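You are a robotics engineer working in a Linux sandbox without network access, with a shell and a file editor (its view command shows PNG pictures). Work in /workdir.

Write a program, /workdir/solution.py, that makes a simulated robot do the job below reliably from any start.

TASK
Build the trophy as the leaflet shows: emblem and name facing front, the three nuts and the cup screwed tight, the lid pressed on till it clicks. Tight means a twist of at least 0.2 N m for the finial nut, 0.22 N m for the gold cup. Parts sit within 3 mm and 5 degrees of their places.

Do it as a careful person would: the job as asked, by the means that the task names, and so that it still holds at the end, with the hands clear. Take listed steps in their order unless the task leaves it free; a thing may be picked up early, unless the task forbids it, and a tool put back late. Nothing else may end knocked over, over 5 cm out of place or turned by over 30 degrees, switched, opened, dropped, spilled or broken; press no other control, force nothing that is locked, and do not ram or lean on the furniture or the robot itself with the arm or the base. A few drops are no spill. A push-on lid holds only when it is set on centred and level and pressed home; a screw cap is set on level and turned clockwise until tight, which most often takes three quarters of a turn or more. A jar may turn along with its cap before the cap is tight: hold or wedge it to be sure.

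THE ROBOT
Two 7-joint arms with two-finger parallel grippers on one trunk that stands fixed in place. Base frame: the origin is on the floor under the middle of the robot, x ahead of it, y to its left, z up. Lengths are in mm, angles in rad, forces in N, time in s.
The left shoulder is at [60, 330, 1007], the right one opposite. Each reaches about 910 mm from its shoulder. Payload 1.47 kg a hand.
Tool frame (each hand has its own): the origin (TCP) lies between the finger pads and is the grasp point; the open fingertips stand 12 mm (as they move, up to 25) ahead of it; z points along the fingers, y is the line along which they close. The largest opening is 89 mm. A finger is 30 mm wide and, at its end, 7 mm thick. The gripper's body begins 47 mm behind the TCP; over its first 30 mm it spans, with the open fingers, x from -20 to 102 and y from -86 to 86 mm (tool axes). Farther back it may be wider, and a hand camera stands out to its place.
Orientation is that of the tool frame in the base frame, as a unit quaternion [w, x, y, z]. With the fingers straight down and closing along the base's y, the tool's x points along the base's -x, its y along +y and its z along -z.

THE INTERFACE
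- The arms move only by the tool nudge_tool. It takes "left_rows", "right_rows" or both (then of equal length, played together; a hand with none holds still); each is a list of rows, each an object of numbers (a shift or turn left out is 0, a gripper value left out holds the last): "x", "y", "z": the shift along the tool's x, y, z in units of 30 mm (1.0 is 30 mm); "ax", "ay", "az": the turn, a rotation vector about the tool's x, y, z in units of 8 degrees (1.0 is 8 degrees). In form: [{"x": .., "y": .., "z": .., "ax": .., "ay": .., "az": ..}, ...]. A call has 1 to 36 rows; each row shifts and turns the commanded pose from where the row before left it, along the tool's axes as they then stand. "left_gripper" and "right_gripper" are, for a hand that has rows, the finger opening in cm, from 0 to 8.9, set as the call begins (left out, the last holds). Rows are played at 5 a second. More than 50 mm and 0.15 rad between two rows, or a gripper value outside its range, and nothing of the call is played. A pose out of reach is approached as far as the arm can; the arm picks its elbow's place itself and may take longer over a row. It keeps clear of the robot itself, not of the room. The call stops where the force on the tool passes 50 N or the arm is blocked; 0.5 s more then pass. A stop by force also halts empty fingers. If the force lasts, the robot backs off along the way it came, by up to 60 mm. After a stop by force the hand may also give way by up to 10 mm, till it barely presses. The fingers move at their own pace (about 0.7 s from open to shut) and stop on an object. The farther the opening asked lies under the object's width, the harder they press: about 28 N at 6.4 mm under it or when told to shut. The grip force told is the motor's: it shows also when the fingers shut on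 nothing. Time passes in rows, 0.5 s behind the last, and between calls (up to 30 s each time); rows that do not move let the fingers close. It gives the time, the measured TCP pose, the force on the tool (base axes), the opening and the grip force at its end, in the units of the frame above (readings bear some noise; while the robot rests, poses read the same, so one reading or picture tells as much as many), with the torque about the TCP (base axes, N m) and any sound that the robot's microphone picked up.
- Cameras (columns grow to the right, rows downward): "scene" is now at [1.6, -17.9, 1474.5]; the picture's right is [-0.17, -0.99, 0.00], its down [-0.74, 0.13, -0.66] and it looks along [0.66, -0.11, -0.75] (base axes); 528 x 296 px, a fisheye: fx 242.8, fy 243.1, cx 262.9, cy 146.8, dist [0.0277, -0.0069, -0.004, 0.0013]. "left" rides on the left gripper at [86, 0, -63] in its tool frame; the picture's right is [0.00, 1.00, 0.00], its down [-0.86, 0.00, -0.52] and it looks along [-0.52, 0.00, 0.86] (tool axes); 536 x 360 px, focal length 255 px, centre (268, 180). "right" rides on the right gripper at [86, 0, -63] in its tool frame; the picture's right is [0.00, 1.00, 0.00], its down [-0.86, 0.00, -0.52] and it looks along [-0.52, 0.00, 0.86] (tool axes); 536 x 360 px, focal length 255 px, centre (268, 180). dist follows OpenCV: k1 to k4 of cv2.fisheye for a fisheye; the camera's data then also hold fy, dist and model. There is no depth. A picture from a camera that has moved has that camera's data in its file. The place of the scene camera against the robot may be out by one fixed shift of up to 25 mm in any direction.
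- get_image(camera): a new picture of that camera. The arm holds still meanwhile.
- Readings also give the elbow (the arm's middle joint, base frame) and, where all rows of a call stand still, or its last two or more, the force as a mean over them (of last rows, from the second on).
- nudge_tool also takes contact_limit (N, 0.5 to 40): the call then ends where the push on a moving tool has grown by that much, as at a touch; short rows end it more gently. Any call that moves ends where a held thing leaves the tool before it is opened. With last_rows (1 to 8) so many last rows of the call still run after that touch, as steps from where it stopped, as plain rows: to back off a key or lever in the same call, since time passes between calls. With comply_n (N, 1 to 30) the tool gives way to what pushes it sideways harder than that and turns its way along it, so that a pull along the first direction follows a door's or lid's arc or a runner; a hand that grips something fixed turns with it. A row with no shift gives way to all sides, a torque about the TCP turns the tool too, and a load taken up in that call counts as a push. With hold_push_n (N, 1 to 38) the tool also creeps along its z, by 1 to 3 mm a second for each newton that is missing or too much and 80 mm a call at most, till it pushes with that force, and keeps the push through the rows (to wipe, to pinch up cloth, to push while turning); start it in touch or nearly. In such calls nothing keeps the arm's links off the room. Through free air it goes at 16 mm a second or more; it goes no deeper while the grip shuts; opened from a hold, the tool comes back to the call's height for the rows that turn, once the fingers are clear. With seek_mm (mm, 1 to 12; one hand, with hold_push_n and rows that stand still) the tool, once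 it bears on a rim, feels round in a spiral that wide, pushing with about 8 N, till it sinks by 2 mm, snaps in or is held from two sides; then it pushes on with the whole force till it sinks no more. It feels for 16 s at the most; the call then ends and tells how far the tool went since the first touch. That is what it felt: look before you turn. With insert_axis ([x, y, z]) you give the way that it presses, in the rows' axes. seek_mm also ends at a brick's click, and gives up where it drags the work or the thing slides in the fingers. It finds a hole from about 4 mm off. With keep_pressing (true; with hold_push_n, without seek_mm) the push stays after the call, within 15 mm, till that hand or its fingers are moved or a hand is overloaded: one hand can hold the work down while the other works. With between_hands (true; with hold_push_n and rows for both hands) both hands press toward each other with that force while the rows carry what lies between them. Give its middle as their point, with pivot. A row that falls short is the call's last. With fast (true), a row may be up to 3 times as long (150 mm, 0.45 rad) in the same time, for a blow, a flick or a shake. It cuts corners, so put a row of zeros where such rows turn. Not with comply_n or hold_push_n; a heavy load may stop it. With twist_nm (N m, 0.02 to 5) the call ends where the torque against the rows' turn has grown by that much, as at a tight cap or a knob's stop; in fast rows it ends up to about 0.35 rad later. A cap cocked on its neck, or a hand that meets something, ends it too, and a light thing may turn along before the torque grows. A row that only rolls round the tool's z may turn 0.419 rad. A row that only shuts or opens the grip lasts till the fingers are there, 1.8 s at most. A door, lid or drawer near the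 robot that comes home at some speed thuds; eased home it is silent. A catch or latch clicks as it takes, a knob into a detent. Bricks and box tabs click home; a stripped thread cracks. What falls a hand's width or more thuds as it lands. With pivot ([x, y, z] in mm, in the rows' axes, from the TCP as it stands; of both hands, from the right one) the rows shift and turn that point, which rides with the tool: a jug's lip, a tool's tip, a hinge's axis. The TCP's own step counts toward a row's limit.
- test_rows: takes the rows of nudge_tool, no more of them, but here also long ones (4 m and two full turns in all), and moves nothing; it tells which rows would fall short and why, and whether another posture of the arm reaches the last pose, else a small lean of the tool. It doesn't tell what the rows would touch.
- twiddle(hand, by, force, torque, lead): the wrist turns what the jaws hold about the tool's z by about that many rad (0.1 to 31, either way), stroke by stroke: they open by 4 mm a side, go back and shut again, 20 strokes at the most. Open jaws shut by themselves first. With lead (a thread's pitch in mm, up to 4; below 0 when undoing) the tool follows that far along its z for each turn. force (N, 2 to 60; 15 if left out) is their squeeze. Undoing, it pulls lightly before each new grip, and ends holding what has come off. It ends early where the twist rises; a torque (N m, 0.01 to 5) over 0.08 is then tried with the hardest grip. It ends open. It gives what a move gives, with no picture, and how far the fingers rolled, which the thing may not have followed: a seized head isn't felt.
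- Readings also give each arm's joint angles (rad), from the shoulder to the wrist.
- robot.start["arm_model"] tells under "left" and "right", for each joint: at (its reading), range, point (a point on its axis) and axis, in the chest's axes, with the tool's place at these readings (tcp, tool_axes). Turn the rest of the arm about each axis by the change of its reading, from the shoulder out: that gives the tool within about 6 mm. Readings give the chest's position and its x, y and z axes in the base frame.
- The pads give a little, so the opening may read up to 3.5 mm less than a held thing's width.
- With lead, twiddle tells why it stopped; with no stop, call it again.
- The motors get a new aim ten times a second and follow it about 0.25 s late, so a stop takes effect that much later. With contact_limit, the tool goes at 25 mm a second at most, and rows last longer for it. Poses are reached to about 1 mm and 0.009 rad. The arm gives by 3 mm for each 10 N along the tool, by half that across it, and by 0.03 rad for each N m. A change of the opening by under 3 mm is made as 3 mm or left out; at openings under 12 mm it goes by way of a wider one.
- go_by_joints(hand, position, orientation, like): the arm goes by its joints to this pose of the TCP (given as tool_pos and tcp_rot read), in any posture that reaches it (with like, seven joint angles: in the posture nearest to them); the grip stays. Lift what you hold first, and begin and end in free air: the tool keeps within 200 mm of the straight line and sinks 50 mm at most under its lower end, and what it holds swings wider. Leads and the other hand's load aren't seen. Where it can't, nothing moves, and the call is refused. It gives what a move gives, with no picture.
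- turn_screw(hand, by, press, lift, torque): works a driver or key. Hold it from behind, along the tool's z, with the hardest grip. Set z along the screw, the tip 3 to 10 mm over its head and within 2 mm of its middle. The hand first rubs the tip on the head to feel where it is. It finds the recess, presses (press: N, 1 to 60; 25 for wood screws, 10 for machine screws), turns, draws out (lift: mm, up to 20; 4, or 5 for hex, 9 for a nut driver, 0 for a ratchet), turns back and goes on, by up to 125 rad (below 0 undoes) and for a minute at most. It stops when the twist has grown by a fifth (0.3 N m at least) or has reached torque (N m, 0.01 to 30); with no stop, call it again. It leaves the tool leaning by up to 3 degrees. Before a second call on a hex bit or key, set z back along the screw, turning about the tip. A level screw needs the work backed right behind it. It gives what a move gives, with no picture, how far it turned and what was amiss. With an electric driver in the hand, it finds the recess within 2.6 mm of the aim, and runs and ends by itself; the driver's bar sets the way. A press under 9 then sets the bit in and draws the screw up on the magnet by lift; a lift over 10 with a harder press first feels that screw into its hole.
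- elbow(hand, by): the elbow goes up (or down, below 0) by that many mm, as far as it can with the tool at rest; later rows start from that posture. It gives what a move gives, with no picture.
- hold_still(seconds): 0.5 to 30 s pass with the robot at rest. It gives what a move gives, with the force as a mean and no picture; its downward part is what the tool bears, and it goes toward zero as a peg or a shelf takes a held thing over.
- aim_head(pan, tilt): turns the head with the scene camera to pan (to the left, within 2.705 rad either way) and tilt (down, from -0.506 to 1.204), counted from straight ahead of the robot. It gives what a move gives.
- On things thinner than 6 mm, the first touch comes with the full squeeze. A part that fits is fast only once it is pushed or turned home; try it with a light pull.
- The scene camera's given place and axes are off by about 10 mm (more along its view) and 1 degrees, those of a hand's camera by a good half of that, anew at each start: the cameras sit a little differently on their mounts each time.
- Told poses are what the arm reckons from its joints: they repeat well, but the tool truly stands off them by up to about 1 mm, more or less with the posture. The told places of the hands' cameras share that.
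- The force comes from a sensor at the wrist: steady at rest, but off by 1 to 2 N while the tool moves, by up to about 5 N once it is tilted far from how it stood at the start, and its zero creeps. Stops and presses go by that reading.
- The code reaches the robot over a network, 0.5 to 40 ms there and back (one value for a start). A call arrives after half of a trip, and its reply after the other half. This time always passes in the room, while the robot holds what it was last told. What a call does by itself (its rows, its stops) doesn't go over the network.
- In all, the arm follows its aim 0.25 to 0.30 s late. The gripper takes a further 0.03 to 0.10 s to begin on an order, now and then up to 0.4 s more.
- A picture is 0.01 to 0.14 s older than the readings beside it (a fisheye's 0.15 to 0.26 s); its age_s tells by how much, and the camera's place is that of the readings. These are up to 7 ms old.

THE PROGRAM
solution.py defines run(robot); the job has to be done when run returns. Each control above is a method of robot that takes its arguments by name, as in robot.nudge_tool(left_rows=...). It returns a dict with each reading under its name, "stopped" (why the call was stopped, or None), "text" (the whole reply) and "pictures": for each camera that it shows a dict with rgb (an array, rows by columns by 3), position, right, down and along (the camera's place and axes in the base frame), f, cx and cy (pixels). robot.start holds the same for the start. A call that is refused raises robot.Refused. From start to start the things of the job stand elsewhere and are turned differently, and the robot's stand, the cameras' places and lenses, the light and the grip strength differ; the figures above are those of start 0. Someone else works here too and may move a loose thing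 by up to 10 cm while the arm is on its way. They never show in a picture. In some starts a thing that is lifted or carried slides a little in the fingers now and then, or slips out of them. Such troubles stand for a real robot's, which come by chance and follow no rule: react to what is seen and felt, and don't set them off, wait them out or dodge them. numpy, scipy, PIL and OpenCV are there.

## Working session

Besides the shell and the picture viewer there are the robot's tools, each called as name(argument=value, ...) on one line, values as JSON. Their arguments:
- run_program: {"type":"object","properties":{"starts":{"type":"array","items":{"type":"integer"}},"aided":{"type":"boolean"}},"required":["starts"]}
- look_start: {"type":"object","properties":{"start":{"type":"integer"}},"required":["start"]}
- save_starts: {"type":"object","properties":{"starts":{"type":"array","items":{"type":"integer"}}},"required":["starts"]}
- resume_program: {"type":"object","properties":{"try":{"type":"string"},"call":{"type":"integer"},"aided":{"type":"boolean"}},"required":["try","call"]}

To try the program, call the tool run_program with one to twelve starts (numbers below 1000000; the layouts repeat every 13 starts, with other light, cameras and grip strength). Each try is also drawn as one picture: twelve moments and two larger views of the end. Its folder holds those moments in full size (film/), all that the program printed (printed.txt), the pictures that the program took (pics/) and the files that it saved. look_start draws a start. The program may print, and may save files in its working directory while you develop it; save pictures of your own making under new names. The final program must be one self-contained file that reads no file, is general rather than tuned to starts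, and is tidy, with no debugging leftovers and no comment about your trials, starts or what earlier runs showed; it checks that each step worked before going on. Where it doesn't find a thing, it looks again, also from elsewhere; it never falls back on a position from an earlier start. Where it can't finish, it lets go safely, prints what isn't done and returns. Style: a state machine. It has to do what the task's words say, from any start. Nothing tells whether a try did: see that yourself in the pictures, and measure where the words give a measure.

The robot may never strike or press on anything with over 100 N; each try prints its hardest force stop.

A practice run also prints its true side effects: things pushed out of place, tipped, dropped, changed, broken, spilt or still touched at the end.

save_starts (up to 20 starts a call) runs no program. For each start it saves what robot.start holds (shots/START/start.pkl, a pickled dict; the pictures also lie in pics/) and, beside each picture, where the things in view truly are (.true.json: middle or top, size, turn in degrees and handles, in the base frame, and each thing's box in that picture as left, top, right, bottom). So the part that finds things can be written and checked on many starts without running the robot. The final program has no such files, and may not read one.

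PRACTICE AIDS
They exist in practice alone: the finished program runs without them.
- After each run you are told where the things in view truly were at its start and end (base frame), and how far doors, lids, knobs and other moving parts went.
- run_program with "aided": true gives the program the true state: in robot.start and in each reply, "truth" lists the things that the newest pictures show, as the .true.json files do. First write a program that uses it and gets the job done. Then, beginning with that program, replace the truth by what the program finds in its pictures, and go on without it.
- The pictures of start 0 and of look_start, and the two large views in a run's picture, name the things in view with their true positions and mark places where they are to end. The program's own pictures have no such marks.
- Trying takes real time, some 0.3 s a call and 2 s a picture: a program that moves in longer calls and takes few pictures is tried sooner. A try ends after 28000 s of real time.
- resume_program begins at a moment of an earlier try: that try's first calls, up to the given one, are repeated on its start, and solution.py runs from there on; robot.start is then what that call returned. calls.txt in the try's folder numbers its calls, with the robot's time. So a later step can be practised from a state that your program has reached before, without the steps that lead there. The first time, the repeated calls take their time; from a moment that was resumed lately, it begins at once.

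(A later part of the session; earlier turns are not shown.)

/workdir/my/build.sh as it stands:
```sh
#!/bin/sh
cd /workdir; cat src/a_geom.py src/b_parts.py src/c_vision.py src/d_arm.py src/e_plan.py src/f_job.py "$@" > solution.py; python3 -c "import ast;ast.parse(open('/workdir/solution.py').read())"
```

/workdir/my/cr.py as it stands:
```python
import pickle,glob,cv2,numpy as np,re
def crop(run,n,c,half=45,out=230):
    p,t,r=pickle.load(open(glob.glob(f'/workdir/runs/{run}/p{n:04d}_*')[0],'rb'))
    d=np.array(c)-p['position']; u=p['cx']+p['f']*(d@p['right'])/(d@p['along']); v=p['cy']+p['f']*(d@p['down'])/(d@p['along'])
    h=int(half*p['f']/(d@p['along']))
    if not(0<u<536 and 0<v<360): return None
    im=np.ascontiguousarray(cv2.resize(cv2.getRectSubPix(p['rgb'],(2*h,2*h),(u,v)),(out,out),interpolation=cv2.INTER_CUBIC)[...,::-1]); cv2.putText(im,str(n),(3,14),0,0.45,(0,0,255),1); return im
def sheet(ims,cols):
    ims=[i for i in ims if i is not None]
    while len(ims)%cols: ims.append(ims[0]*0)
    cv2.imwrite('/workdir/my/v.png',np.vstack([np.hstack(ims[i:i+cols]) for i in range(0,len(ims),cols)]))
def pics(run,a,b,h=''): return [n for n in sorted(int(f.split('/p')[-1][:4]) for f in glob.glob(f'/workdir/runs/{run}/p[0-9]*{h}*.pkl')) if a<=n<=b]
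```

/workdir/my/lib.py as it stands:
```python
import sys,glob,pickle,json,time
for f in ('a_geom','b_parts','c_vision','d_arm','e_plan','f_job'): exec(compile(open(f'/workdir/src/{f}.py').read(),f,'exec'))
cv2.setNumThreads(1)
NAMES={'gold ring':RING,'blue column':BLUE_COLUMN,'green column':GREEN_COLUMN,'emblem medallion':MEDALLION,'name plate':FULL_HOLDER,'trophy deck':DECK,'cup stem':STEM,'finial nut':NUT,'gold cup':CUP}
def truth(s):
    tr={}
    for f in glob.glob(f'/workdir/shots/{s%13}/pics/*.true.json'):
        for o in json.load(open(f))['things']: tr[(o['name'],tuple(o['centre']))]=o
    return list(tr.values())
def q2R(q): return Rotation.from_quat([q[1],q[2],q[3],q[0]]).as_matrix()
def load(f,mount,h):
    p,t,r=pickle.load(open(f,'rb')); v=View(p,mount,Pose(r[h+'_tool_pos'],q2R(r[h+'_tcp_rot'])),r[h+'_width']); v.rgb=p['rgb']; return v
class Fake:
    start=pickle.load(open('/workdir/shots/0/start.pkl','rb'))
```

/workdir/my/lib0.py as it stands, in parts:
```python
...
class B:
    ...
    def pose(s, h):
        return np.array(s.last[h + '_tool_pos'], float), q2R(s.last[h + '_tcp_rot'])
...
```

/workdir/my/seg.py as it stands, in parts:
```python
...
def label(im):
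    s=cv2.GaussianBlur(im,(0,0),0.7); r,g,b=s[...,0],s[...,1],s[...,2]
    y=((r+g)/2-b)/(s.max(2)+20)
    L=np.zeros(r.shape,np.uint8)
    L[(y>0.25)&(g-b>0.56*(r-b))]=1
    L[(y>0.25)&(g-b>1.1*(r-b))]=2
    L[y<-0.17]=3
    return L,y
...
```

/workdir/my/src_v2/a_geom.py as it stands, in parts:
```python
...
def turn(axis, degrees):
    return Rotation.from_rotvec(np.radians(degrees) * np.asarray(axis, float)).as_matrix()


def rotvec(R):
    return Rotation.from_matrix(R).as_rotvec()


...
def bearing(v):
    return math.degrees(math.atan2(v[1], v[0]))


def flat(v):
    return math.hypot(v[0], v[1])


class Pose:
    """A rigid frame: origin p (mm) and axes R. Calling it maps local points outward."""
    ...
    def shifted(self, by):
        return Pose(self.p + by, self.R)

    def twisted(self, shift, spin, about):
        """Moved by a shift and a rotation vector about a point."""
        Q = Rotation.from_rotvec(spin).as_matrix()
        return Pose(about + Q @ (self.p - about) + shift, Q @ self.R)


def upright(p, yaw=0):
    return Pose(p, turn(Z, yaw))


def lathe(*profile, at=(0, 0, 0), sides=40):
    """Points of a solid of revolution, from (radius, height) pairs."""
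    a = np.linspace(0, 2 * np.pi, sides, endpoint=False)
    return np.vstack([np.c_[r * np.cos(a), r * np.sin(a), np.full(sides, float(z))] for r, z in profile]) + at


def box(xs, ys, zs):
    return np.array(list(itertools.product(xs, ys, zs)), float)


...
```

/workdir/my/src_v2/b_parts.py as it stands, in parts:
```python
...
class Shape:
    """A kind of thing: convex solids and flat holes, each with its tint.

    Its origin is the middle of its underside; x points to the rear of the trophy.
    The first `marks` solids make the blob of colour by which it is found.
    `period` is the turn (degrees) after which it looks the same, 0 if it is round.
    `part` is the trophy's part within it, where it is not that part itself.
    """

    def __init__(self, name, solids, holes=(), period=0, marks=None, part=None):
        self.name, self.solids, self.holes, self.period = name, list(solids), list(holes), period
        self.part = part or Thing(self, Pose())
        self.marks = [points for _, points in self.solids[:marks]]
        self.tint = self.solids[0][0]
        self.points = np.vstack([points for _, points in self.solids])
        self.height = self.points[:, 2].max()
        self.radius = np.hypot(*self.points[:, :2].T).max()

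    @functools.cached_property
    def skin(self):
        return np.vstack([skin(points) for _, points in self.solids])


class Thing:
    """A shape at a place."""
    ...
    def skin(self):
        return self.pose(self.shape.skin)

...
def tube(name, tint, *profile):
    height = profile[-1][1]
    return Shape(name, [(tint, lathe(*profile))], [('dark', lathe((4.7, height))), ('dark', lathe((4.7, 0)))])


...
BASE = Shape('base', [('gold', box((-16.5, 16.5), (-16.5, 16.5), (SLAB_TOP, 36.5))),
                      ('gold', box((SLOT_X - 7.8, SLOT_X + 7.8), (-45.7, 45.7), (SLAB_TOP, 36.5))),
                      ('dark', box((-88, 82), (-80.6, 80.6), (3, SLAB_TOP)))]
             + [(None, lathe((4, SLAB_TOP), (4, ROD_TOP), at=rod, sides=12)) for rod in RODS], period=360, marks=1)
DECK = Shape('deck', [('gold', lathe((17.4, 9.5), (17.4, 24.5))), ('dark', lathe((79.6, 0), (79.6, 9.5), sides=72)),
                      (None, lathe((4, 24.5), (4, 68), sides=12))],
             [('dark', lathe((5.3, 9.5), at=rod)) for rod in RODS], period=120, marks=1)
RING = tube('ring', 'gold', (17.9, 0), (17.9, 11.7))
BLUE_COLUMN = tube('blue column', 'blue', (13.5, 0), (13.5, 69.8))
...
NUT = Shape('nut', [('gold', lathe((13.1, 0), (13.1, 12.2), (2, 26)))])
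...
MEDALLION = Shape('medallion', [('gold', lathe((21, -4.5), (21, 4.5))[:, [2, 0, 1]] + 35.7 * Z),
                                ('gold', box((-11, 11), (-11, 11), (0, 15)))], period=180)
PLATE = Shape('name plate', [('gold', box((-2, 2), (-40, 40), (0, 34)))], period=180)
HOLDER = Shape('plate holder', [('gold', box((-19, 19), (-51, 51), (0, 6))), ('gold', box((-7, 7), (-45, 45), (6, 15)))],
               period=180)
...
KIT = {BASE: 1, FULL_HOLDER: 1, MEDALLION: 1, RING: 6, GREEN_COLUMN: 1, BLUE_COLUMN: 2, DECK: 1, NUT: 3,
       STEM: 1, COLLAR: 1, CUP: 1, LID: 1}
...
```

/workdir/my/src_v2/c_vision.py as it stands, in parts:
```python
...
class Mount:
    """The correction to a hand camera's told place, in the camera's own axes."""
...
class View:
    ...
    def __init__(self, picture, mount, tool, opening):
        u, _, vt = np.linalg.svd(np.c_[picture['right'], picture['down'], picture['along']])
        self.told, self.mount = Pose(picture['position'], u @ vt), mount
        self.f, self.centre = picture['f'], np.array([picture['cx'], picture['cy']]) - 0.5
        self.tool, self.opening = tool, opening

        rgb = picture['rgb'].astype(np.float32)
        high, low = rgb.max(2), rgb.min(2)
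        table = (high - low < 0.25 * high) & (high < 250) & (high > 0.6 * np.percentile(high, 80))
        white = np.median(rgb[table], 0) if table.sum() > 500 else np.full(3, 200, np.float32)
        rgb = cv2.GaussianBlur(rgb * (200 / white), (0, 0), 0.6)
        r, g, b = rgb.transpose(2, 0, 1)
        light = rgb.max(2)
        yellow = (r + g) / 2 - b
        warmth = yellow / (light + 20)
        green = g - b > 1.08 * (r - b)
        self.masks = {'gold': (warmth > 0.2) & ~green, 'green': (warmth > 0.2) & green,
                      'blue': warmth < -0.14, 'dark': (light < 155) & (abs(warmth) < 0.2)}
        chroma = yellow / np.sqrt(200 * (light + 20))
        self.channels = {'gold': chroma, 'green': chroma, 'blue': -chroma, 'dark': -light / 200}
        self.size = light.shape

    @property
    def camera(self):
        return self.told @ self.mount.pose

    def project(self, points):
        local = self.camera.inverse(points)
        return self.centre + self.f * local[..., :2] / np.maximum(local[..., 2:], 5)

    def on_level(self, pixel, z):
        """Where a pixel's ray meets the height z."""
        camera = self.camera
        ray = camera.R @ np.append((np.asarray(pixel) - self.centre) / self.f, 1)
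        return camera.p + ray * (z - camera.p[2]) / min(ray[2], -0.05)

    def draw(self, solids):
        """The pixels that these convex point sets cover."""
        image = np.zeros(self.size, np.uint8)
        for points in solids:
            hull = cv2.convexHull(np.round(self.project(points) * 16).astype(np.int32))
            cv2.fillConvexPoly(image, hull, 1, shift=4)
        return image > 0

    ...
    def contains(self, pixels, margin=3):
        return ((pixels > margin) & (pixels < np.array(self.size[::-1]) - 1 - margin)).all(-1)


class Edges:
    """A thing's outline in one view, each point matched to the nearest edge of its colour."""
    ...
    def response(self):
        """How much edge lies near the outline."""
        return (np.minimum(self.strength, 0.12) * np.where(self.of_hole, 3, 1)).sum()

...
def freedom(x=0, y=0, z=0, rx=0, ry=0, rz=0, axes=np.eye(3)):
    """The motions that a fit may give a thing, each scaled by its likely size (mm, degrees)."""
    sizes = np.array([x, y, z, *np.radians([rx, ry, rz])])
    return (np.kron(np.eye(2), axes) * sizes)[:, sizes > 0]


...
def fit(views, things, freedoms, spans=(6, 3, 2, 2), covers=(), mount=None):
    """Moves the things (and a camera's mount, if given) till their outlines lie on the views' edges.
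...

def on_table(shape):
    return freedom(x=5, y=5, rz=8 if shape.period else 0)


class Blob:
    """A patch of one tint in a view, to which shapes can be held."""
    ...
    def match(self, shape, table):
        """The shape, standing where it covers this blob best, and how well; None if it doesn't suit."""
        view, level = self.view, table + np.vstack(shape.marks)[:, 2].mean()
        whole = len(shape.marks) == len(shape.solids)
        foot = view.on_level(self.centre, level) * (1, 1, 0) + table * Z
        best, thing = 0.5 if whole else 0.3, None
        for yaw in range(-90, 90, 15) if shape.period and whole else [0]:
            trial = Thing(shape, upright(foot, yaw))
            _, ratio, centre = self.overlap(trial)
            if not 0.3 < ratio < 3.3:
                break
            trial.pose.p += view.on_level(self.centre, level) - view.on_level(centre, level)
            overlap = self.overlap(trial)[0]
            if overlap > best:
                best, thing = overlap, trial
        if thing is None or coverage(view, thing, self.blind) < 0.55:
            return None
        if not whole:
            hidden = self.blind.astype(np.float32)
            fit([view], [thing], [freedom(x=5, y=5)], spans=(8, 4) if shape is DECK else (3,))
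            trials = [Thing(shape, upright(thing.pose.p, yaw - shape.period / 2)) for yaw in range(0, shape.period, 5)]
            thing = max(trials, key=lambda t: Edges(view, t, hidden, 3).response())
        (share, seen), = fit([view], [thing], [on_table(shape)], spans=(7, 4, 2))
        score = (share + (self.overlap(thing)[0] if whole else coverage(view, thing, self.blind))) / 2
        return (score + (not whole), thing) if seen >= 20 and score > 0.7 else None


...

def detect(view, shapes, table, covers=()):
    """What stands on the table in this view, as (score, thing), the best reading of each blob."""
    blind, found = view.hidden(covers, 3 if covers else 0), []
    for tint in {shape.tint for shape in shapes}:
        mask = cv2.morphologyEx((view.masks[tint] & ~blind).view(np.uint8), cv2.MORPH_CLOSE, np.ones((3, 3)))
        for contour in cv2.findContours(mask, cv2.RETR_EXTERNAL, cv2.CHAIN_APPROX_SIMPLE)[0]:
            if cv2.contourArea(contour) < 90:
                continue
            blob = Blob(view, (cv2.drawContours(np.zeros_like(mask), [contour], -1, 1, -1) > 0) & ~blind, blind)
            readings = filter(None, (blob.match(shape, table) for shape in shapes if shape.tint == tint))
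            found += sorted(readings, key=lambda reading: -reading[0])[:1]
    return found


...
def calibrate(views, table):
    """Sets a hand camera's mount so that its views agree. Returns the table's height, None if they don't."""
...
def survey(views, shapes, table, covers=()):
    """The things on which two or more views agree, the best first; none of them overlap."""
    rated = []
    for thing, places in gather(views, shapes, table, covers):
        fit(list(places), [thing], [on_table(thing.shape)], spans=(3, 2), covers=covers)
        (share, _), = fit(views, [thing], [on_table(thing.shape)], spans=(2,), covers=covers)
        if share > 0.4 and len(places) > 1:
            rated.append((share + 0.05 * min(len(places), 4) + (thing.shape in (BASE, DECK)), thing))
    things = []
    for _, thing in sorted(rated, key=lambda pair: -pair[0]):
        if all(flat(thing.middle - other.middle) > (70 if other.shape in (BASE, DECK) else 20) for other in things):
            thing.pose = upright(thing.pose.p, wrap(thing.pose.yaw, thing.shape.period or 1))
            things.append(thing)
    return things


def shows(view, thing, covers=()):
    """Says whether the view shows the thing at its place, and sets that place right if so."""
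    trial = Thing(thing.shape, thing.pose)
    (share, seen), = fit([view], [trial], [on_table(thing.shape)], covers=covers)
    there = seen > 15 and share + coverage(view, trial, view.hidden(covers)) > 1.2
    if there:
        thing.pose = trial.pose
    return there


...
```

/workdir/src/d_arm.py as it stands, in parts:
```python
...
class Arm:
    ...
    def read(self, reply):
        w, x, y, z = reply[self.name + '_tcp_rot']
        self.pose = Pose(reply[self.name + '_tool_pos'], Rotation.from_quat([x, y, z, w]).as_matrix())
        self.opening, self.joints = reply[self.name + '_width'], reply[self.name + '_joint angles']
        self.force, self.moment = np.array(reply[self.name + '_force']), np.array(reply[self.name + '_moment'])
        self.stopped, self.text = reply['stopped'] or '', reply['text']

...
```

```bash
cd /workdir; rm -rf my/src_v3; cp -r src my/src_v3; python3 - <<'E'
import re
def sub(f, a, b, n=1):
    s=open(f).read(); assert s.count(a)>=1, (f,a); assert n==0 or s.count(a)==n,(f,a,s.count(a)); open(f,'w').write(s.replace(a,b))
f='src/b_parts.py'
sub(f,'''    `part` is the trophy's part within it, where it is not that part itself.
    """

    def __init__(self, name, solids, holes=(), period=0, marks=None, part=None):
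        self.name, self.solids, self.holes, self.period = name, list(solids), list(holes), period
        self.part = part or Thing(self, Pose())
        self.marks = [points for _, points in self.solids[:marks]]
        self.tint = self.solids[0][0]
''','''    `part` is the trophy's part within it, where it is not that part itself.
    `face` is the blue print on its front, if it has one; `reversible` tells that it looks the same upside down.
    """

    def __init__(self, name, solids, holes=(), period=0, marks=None, part=None, face=None, reversible=False):
        self.name, self.solids, self.holes, self.period = name, list(solids), list(holes), period
        self.part, self.face, self.reversible = part or Thing(self, Pose()), face, reversible
        self.marks = [points for _, points in self.solids[:marks]]
        self.tint = self.solids[0][0]
        self.tints = {tint for tint, _ in self.solids if tint} | ({'blue'} if face is not None else set())
''')
sub(f,'''    @property
    def part(self):
        return Thing(self.shape.part.shape, self.pose @ self.shape.part.pose)
''','''    @property
    def part(self):
        return Thing(self.shape.part.shape, self.pose @ self.shape.part.pose)

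    @property
    def bottom(self):
        return self.pose(self.shape.points)[:, 2].min()

    def flipped(self, axis):
        """The thing after half a turn about one of its own axes."""
        return Thing(self.shape, self.pose.twisted(0, np.pi * self.pose.R @ axis, self.middle))
''')
sub(f,'''    return Shape(name, [(tint, lathe(*profile))], [('dark', lathe((4.7, height))), ('dark', lathe((4.7, 0)))])''',
'''    return Shape(name, [(tint, lathe(*profile))], [('dark', lathe((4.7, height))), ('dark', lathe((4.7, 0)))],
                 reversible=len(profile) == 2)''')
sub(f,'''('gold', box((-11, 11), (-11, 11), (0, 15)))], period=180)''','''('gold', box((-11, 11), (-11, 11), (0, 15)))],
                  period=180, face=lathe((16, -4.5))[:, [2, 0, 1]] + 35.7 * Z)''')
sub(f,'''(0, 34)))], period=180)''','''(0, 34)))], period=180, face=box([-2], (-35, 35), (10, 29)),
              reversible=True)''')

f='src/c_vision.py'
sub(f,'''        chroma = yellow / np.sqrt''','''        self.coloured = self.masks['gold'] & (r - g < 0.85 * (g - b)) | self.masks['green'] | self.masks['blue']
        chroma = yellow / np.sqrt''')
sub(f,'''    def on_level(self, pixel, z):
        """Where a pixel's ray meets the height z."""
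        camera = self.camera
        ray = camera.R @ np.append((np.asarray(pixel) - self.centre) / self.f, 1)
        return camera.p + ray * (z - camera.p[2]) / min(ray[2], -0.05)
''','''    def ray(self, pixel):
        ray = self.camera.R @ np.append((np.asarray(pixel) - self.centre) / self.f, 1)
        return ray / np.linalg.norm(ray)

    def on_level(self, pixel, z):
        """Where a pixel's ray meets the height z."""
        eye, ray = self.camera.p, self.ray(pixel)
        return eye + ray * (z - eye[2]) / min(ray[2], -0.05)
''')
sub(f,'''def on_table(shape):
    return freedom(x=5, y=5, rz=8 if shape.period else 0)
''','''def on_table(thing):
    return freedom(x=5, y=5, rz=8 if thing.shape.period or thing.pose.lean > 1 else 0)
''')
s=open(f).read()
a=s.index('        if thing is None or coverage(view, thing, self.blind) < 0.55:'); b=s.index('def detect(')
s=s[:a]+'''        if thing is None or coverage(thing, {view: self.blind}) < 0.55:
            return None
        if not whole:
            fit([view], [thing], [freedom(x=5, y=5)], spans=(8, 4) if shape is DECK else (3,))
            thing = best_turned(thing, {view: self.blind})
        (share, seen), = fit([view], [thing], [on_table(thing)], spans=(7, 4, 2))
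        score = (share + (self.overlap(thing)[0] if whole else coverage(thing, {view: self.blind}))) / 2
        return (score + (not whole), thing) if seen >= 20 and score > 0.7 else None


def best_turned(thing, blinds):
    """The standing thing, turned as its edges show it; `blinds` gives the views, each with its hidden pixels."""
    shape, hidden = thing.shape, {view: blind.astype(np.float32) for view, blind in blinds.items()}
    trials = [Thing(shape, upright(thing.pose.p, yaw - shape.period / 2)) for yaw in range(0, shape.period, 5)]
    return max(trials, key=lambda trial: sum(Edges(view, trial, hidden[view], 3).response() for view in hidden))


def coverage(thing, blinds):
    """The share of the thing's visible pixels that have one of its tints."""
    tinted = visible = 0
    for view, blind in blinds.items():
        patch = view.draw(thing.pose(points) for tint, points in thing.shape.solids if tint) & ~blind
        tinted += np.count_nonzero(patch & np.any([view.masks[tint] for tint in thing.shape.tints], 0))
        visible += np.count_nonzero(patch)
    return tinted / max(visible, 1)


'''+s[b:]
s=s.replace('on_table(thing.shape)','on_table(thing)')
a=s.index('def shows(')
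s=s[:a]+'''def shows(views, thing, covers=(), least=1.2):
    """Says whether the views show the thing at its place, and sets that place right if so."""
    trial = Thing(thing.shape, thing.pose)
    (share, seen), = fit(views, [trial], [on_table(thing)], covers=covers)
    there = seen > 15 and share + coverage(trial, {view: view.hidden(covers) for view in views}) > least
    if there:
        thing.pose = trial.pose
    return there


def strays(view, zone, known):
    """Says whether the view shows something coloured in a zone of the table, other than the known solids."""
    tinted = np.any([view.masks[tint] for tint in ('gold', 'green', 'blue')], 0)
    odd = tinted & view.draw([zone]) & ~view.hidden(known, 6)
    return np.count_nonzero(cv2.erode(odd.view(np.uint8), np.ones((4, 4)))) > 40


# ---------------------------------------------------------------- finding what has fallen or been moved

def coloured_solids(things):
    return [thing.pose(points) for thing in things for tint, points in thing.shape.solids
            if tint != 'dark' and thing.shape is not HOLDER]


def clues(views, known, points):
    """The places among these points at which the views agree on something coloured and unknown, the clearest first."""
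    coloured, solids = coloured_solids(known), [solid for thing in known for solid in thing.solids]
    votes = np.zeros((2, len(points)))
    for view in views:
        pixels = view.project(points)
        inside = view.contains(pixels)
        columns, rows = np.round(pixels[inside]).astype(int).T
        votes[0, inside] += (view.coloured & ~view.hidden(coloured, 3))[rows, columns]
        votes[1, inside] += ~(view.coloured | view.hidden(solids))[rows, columns]
    likely = (votes[0] >= 2) & (votes[0] >= 3 * votes[1])
    points, weights, places = points[likely], (votes[0] - 1.5 * votes[1])[likely] ** 3, []
    while len(points):
        distances = np.linalg.norm((points - points[weights.argmax()]) * (1, 1, 0.5), axis=1)
        near = distances < 30
        places.append((weights[near].sum(), np.average(points[near], 0, weights[near])))
        points, weights = points[distances > 55], weights[distances > 55]
    return [place for weight, place in sorted(places, key=lambda entry: -entry[0]) if weight > 40]


def blob_near(view, spot, covers):
    """The coloured patch that a view shows round a spot."""
    blind = view.hidden(covers, 2)
    mask = cv2.morphologyEx((view.coloured & ~blind).view(np.uint8), cv2.MORPH_CLOSE, np.ones((3, 3)))
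    labels = ndimage.label(cv2.morphologyEx(ndimage.binary_fill_holes(mask).view(np.uint8), cv2.MORPH_OPEN, np.ones((3, 3))))[0]
    near = labels[view.draw([lathe((22, -10), (22, 10), at=spot)])]
    return Blob(view, np.isin(labels, near[near > 0]) & ~blind, blind)


def attitudes(shape):
    leans = (0, 20) if shape is DECK else range(0, 91 if shape.reversible else 181, 30)
    for lean, roll in itertools.product(leans, range(0, 180, 45) if shape.period == 180 else [0]):
        for yaw in range(0, 360, 20) if lean % 180 else range(0, 45, 15) if shape.period == 180 else [0]:
            yield turn(Z, yaw) @ turn(Y, lean) @ turn(Z, roll)


def examine(views, spot, shapes, known, table):
    """The one of these shapes, in whatever attitude, that the views show near a spot; None if none suits."""
    covers = coloured_solids(known)
    blobs = [blob for blob in (blob_near(view, spot, covers) for view in views) if blob.area > 60]
    if len(blobs) < 2:
        return None
    across = [np.eye(3) - np.outer(ray, ray) for ray in (blob.view.ray(blob.centre) for blob in blobs)]
    centre = np.linalg.solve(sum(across), sum(A @ blob.view.camera.p for A, blob in zip(across, blobs)))

    def overlap(thing):
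        return np.mean([blob.overlap(thing)[0] for blob in blobs])

    def rated(thing, free):
        (share, _), = fit(views, [thing], [free], spans=(10, 7, 4, 3, 2), covers=covers)
        return (share + overlap(thing)) / 2 - 0.03 * max(table - 2 - thing.bottom, 0), thing

    readings = []
    for shape in shapes:
        middle = np.vstack([skin(points) for points in shape.marks]).mean(0)
        trials = sorted((Thing(shape, Pose(centre - R @ middle, R)) for R in attitudes(shape)), key=overlap)
        readings += [rated(trial, freedom(5, 5, 5, 15, 15, 15)) for trial in trials[-8:]]
    score, thing = max(readings, key=lambda reading: reading[0])
    if thing.shape.reversible and thing.pose.lean > 90:
        thing = thing.flipped(X)
    if thing.pose.lean < 15:
        level = table if thing.bottom < table + 4 else thing.pose.p[2]
        standing = Thing(thing.shape, upright((*thing.middle[:2], level), thing.pose.yaw))
        if thing.shape is DECK:
            standing = best_turned(standing, {blob.view: blob.blind for blob in blobs})
        standing_score = rated(standing, on_table(standing))[0]
        if standing_score > score - 0.06:
            score, thing = standing_score, standing
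    if thing.bottom < table + 2.5:
        thing.pose = thing.pose.shifted((table - thing.bottom) * Z)
    if thing.shape.face is not None:
        thing = max(thing, thing.flipped(Z), key=lambda trial: faces_show(views, trial))
    return thing if score > 0.55 else None


def faces_show(views, thing):
    """How far the views bear out that the thing's front is where it is taken to be, and not at its back."""
    evidence = 0
    for view, (side, sign) in itertools.product(views, ((thing, 1), (thing.flipped(Z), -1))):
        face = side.pose(thing.shape.face)
        if (view.camera.p - face[0]) @ side.pose.R[:, 0] < 0:
            patch = view.draw([face]) & ~view.hidden()
            evidence += sign * (np.count_nonzero(patch & ~view.masks['gold']) - 0.25 * np.count_nonzero(patch))
    return evidence
'''
open(f,'w').write(s)
E
cat > my/t10.py <<'E'
from lib import *
import cr
def views_of(run,a,b,M):
    V=[]
    for n in cr.pics(run,a,b):
        f=glob.glob(f'/workdir/runs/{run}/p{n:04d}_*')[0]; h='left' if 'left' in f else 'right'; v=load(f,M[h],h); v.n=n; V.append(v)
    return V
def first(run):
    M={'left':Mount(),'right':Mount()}; V=views_of(run,0,27,M)[:12]
    for h in M: calibrate([v for v in V if v.mount is M[h]],740)
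    return M,V
def grid(base):
    P=box(np.arange(540,960,5),np.arange(-630,590,5),740+np.array([3,12,21]))
    Q=box(np.arange(-110,111,5),np.arange(-110,111,5),np.arange(33,160,9))+base.pose.p
    return np.vstack([P,Q])
if __name__=='__main__':
    for run,a,b in (('024_start29',49,75),('024_start29',155,180),('024_start30',204,230),('024_start36',62,88)):
        M,V0=first(run); F=survey(V0,KIT,740); base=[t for t in F if t.shape is BASE][0]
        t0=time.time(); print(run,'first clues',[c.round() for c in clues(V0,F,grid(base))],round(time.time()-t0,1))
        V=views_of(run,a,b,M)[:12]
        t0=time.time()
        K=[t for t in F if shows(V,t,[s for o in F if o is not t and o.shape not in (BASE,DECK) for s in o.solids])]
        print('  gone',[(t.shape.name,t.pose.p.round()) for t in F if t not in K],round(time.time()-t0,1))
        print('  clues',[c.round() for c in clues(V,K,grid(base))])
E
cd my; python3 t10.py
```

```text
024_start29 first clues [array([871., 358., 755.]), array([874., 147., 761.]), array([878., 451., 761.])] 0.3
  gone [('ring', array([606.,  39., 740.])), ('nut', array([ 597., -145.,  740.]))] 2.0
  clues [array([684., 218., 749.]), array([ 601., -163.,  751.]), array([871., 357., 755.]), array([876., 147., 761.])]
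024_start29 first clues [array([871., 358., 755.]), array([874., 147., 761.]), array([878., 451., 761.])] 0.2
  gone [('base', array([746., -25., 740.])), ('ring', array([606.,  39., 740.])), ('nut', array([ 597., -145.,  740.])), ('nut', array([602., -39., 740.]))] 2.0
  clues [array([684., 218., 750.]), array([ 601., -164.,  752.]), array([ 606., -389.,  750.]), array([872., 358., 755.]), array([552., -74., 759.]), array([629., -54., 763.]), array([874., 147., 761.]), array([658., -73., 860.]), array([553., -25., 761.])]
024_start30 first clues [array([809., 370., 755.]), array([825., 160., 761.])] 0.2
  gone [('base', array([746., -26., 740.])), ('nut', array([ 589., -143.,  740.])), ('ring', array([629., 107., 740.])), ('ring', array([588., 180., 740.])), ('green column', array([761., 200., 740.])), ('blue column', array([622.,  36., 740.])), ('ring', array([686.,  91., 740.])), ('medallion', array([746., 364., 740.])), ('blue column', array([742., 107., 740.]))] 1.9
  clues [array([689., -55., 778.]), array([744.,  74., 754.]), array([601., -95., 755.]), array([ 686., -359.,  750.]), array([656., 239., 752.]), array([760.,  28., 753.]), array([614., -27., 753.]), array([809., 370., 755.]), array([550., -32., 760.]), array([639., -69., 835.]), array([825., 160., 761.])]
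024_start36 first clues [array([899., 259., 753.]), array([906.,  53., 756.]), array([900., 350., 761.])] 0.2
  gone [('ring', array([597.,  15., 740.])), ('nut', array([ 635., -179.,  740.])), ('nut', array([ 586., -165.,  740.]))] 1.9
  clues [array([697., 189., 750.]), array([ 569., -251.,  751.]), array([ 627., -399.,  750.]), array([899., 259., 754.]), array([907.,  54., 758.]), array([900., 350., 761.])]
```

```bash
cd /workdir/my; cat > t11.py <<'E'
from t10 import *
ims=[]
def show(V,t,spot):
    for v in V[:3]:
        im=cv2.resize(np.ascontiguousarray(v.rgb[...,::-1]),None,fx=3,fy=3,interpolation=cv2.INTER_CUBIC)
        if t:
            for s in t.solids: cv2.polylines(im,[cv2.convexHull(((v.project(s)+0.5)*3-0.5).round().astype(np.int32))],True,(0,0,255),1)
        c=v.project(spot)*3; ims.append(cv2.getRectSubPix(im,(200,200) if t and t.shape is NUT else (400,400),tuple(map(float,c)))); ims[-1]=cv2.resize(ims[-1],(200,200),interpolation=cv2.INTER_AREA)
    while len(ims)%3: ims.append(ims[0]*0)
for run,a,b,spot,shapes in (('024_start29',49,75,(601,-163,751),[NUT,RING]),('024_start29',155,186,(627,400,765),[PLATE]),('024_start30',204,230,(744,74,754),[BLUE_COLUMN]),('024_start36',62,88,(569,-251,751),[NUT]),('024_start36',62,88,(627,-399,751),[NUT,RING]),('024_start36',62,88,(697,189,750),[NUT,RING]),('024_start36',62,88,(899,259,754),[NUT,RING,BLUE_COLUMN,PLATE]),('024_start30',204,230,(809,370,754),[NUT,RING,BLUE_COLUMN,PLATE])):
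    M,V0=first(run); F=survey(V0,KIT,740); V=views_of(run,a,b,M); spot=np.array(spot,float)
    K=[t for t in F if flat(t.pose.p-spot)>35 and shows(V[:12],t)]
    V=sorted([v for v in V if v.contains(v.project(spot),35) and not v.hidden()[tuple(v.project(spot).astype(int)[::-1])]],key=lambda v:np.linalg.norm(v.camera.p-spot))[:3]
    t0=time.time(); t=examine(V,spot,shapes,K,740)
    print(run,[v.n for v in V],t and (t.shape.name,t.middle.round(1),'lean %.0f'%t.pose.lean,'z->%.0f'%bearing(t.pose.R[:,2]),'x->%.0f'%t.pose.yaw,'bottom %.1f'%t.bottom),round(time.time()-t0,1))
    tr=[o for n in [v.n for v in V] for o in pickle.load(open(glob.glob(f'/workdir/runs/{run}/p{n:04d}_*')[0],'rb'))[1] or [] if np.linalg.norm(np.array(o['centre'])-spot)<30][:1]
    print('    ',[(o['name'],o['centre'],o['yaw'],o['tilt']) for o in tr]); show(V,t,spot)
cr.sheet(ims,6)
E
python3 t11.py
```

```text
024_start29 [55, 57, 61] ('nut', array([ 602.1, -165.9,  750.4]), 'lean 124', 'z->-69', 'x->99', 'bottom 740.0') 1.0
     [('finial nut', [602.0, -166.0, 750.0], -129.0, 130)]
024_start29 [185, 167, 161] ('name plate', array([627.1, 406.5, 762.4]), 'lean 22', 'z->-157', 'x->21', 'bottom 745.6') 0.7
     [('name plate', [627.0, 407.0, 763.0], -68.0, 19)]
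024_start30 [214, 208, 221] ('blue column', array([750.1,  54.4, 753.8]), 'lean 90', 'z->107', 'x->-165', 'bottom 740.0') 0.5
     [('blue column', [750.0, 54.0, 753.0], 17.0, 90)]
024_start36 [68, 70, 74] ('nut', array([ 582.9, -216.2,  758.4]), 'lean 41', 'z->51', 'x->30', 'bottom 740.0') 0.5
     [('finial nut', [570.0, -252.0, 750.0], -159.0, 130)]
024_start36 [74, 68, 64] ('nut', array([ 629.2, -398.3,  756.8]), 'lean 21', 'z->33', 'x->57', 'bottom 740.0') 0.9
     [('finial nut', [626.0, -399.0, 753.0], -101.0, 0)]
024_start36 [81, 87, 83] ('ring', array([696. , 188.9, 745.8]), 'lean 0', 'z->0', 'x->-37', 'bottom 740.0') 0.9
     [('gold ring', [696.0, 189.0, 746.0], -135.0, 0)]
024_start36 [85, 79, 77] None 2.3
     []
024_start30 [214, 206, 208] None 2.0
     []
```

View /workdir/my/v.png

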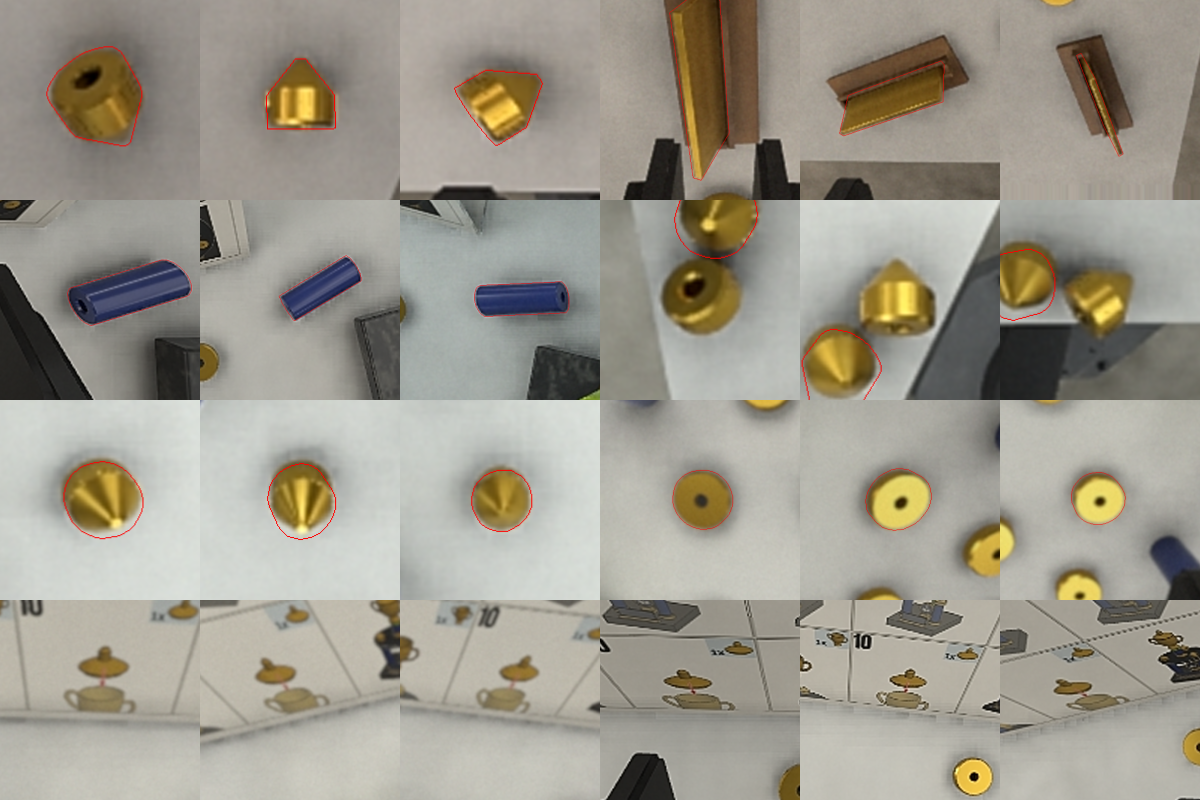

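```bash
cd /workdir/my; cat > t12.py <<'E'
from t10 import *
run='024_start36'; M,V0=first(run); F=survey(V0,KIT,740); V=views_of(run,62,88,M)
print([(t.shape.name,t.pose.p.round(1)) for t in F if t.shape is NUT])
for v in V[:7]:
    tr=pickle.load(open(glob.glob(f'/workdir/runs/{run}/p{v.n:04d}_*')[0],'rb'))[1]
    print(v.n,[(o['centre'],o['tilt']) for o in tr or [] if 'nut' in o['name']])
for h in M: print(h,M[h].pose.p.round(1),np.degrees(rotvec(M[h].pose.R)).round(2))
for t in F:
    if t.shape is NUT:
        tr=Thing(NUT,t.pose); print(fit(V[:12],[tr],[on_table(tr)]),coverage(tr,{v:v.hidden() for v in V[:12]}),tr.pose.p.round(1))
E
python3 t12.py
```

```text
[('nut', array([ 634.9, -179.3,  740. ])), ('nut', array([ 585.8, -165.2,  740. ])), ('nut', array([ 579.8, -219.1,  740. ]))]
64 [([570.0, -252.0, 750.0], 130), ([626.0, -399.0, 753.0], 0)]
66 [([570.0, -252.0, 750.0], 130), ([579.0, -219.0, 753.0], 0)]
68 [([570.0, -252.0, 750.0], 130), ([579.0, -219.0, 753.0], 0)]
70 [([570.0, -252.0, 750.0], 130), ([579.0, -219.0, 753.0], 0)]
72 []
74 [([570.0, -252.0, 750.0], 130), ([579.0, -219.0, 753.0], 0)]
77 [([570.0, -252.0, 750.0], 130), ([579.0, -219.0, 753.0], 0)]
left [ 3.2 -3.1 12.2] [-0.22 -0.14  0.4 ]
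right [-1.6 -3.2 -0.6] [ 0.52 -0.21  0.42]
[(0.0, 202)] 0.0 [ 634.9 -179.3  740. ]
[(0.0, 189)] 0.0 [ 585.8 -165.2  740. ]
[(0.9867549668874173, 151)] 0.8462311557788945 [ 579.9 -219.5  740. ]
```

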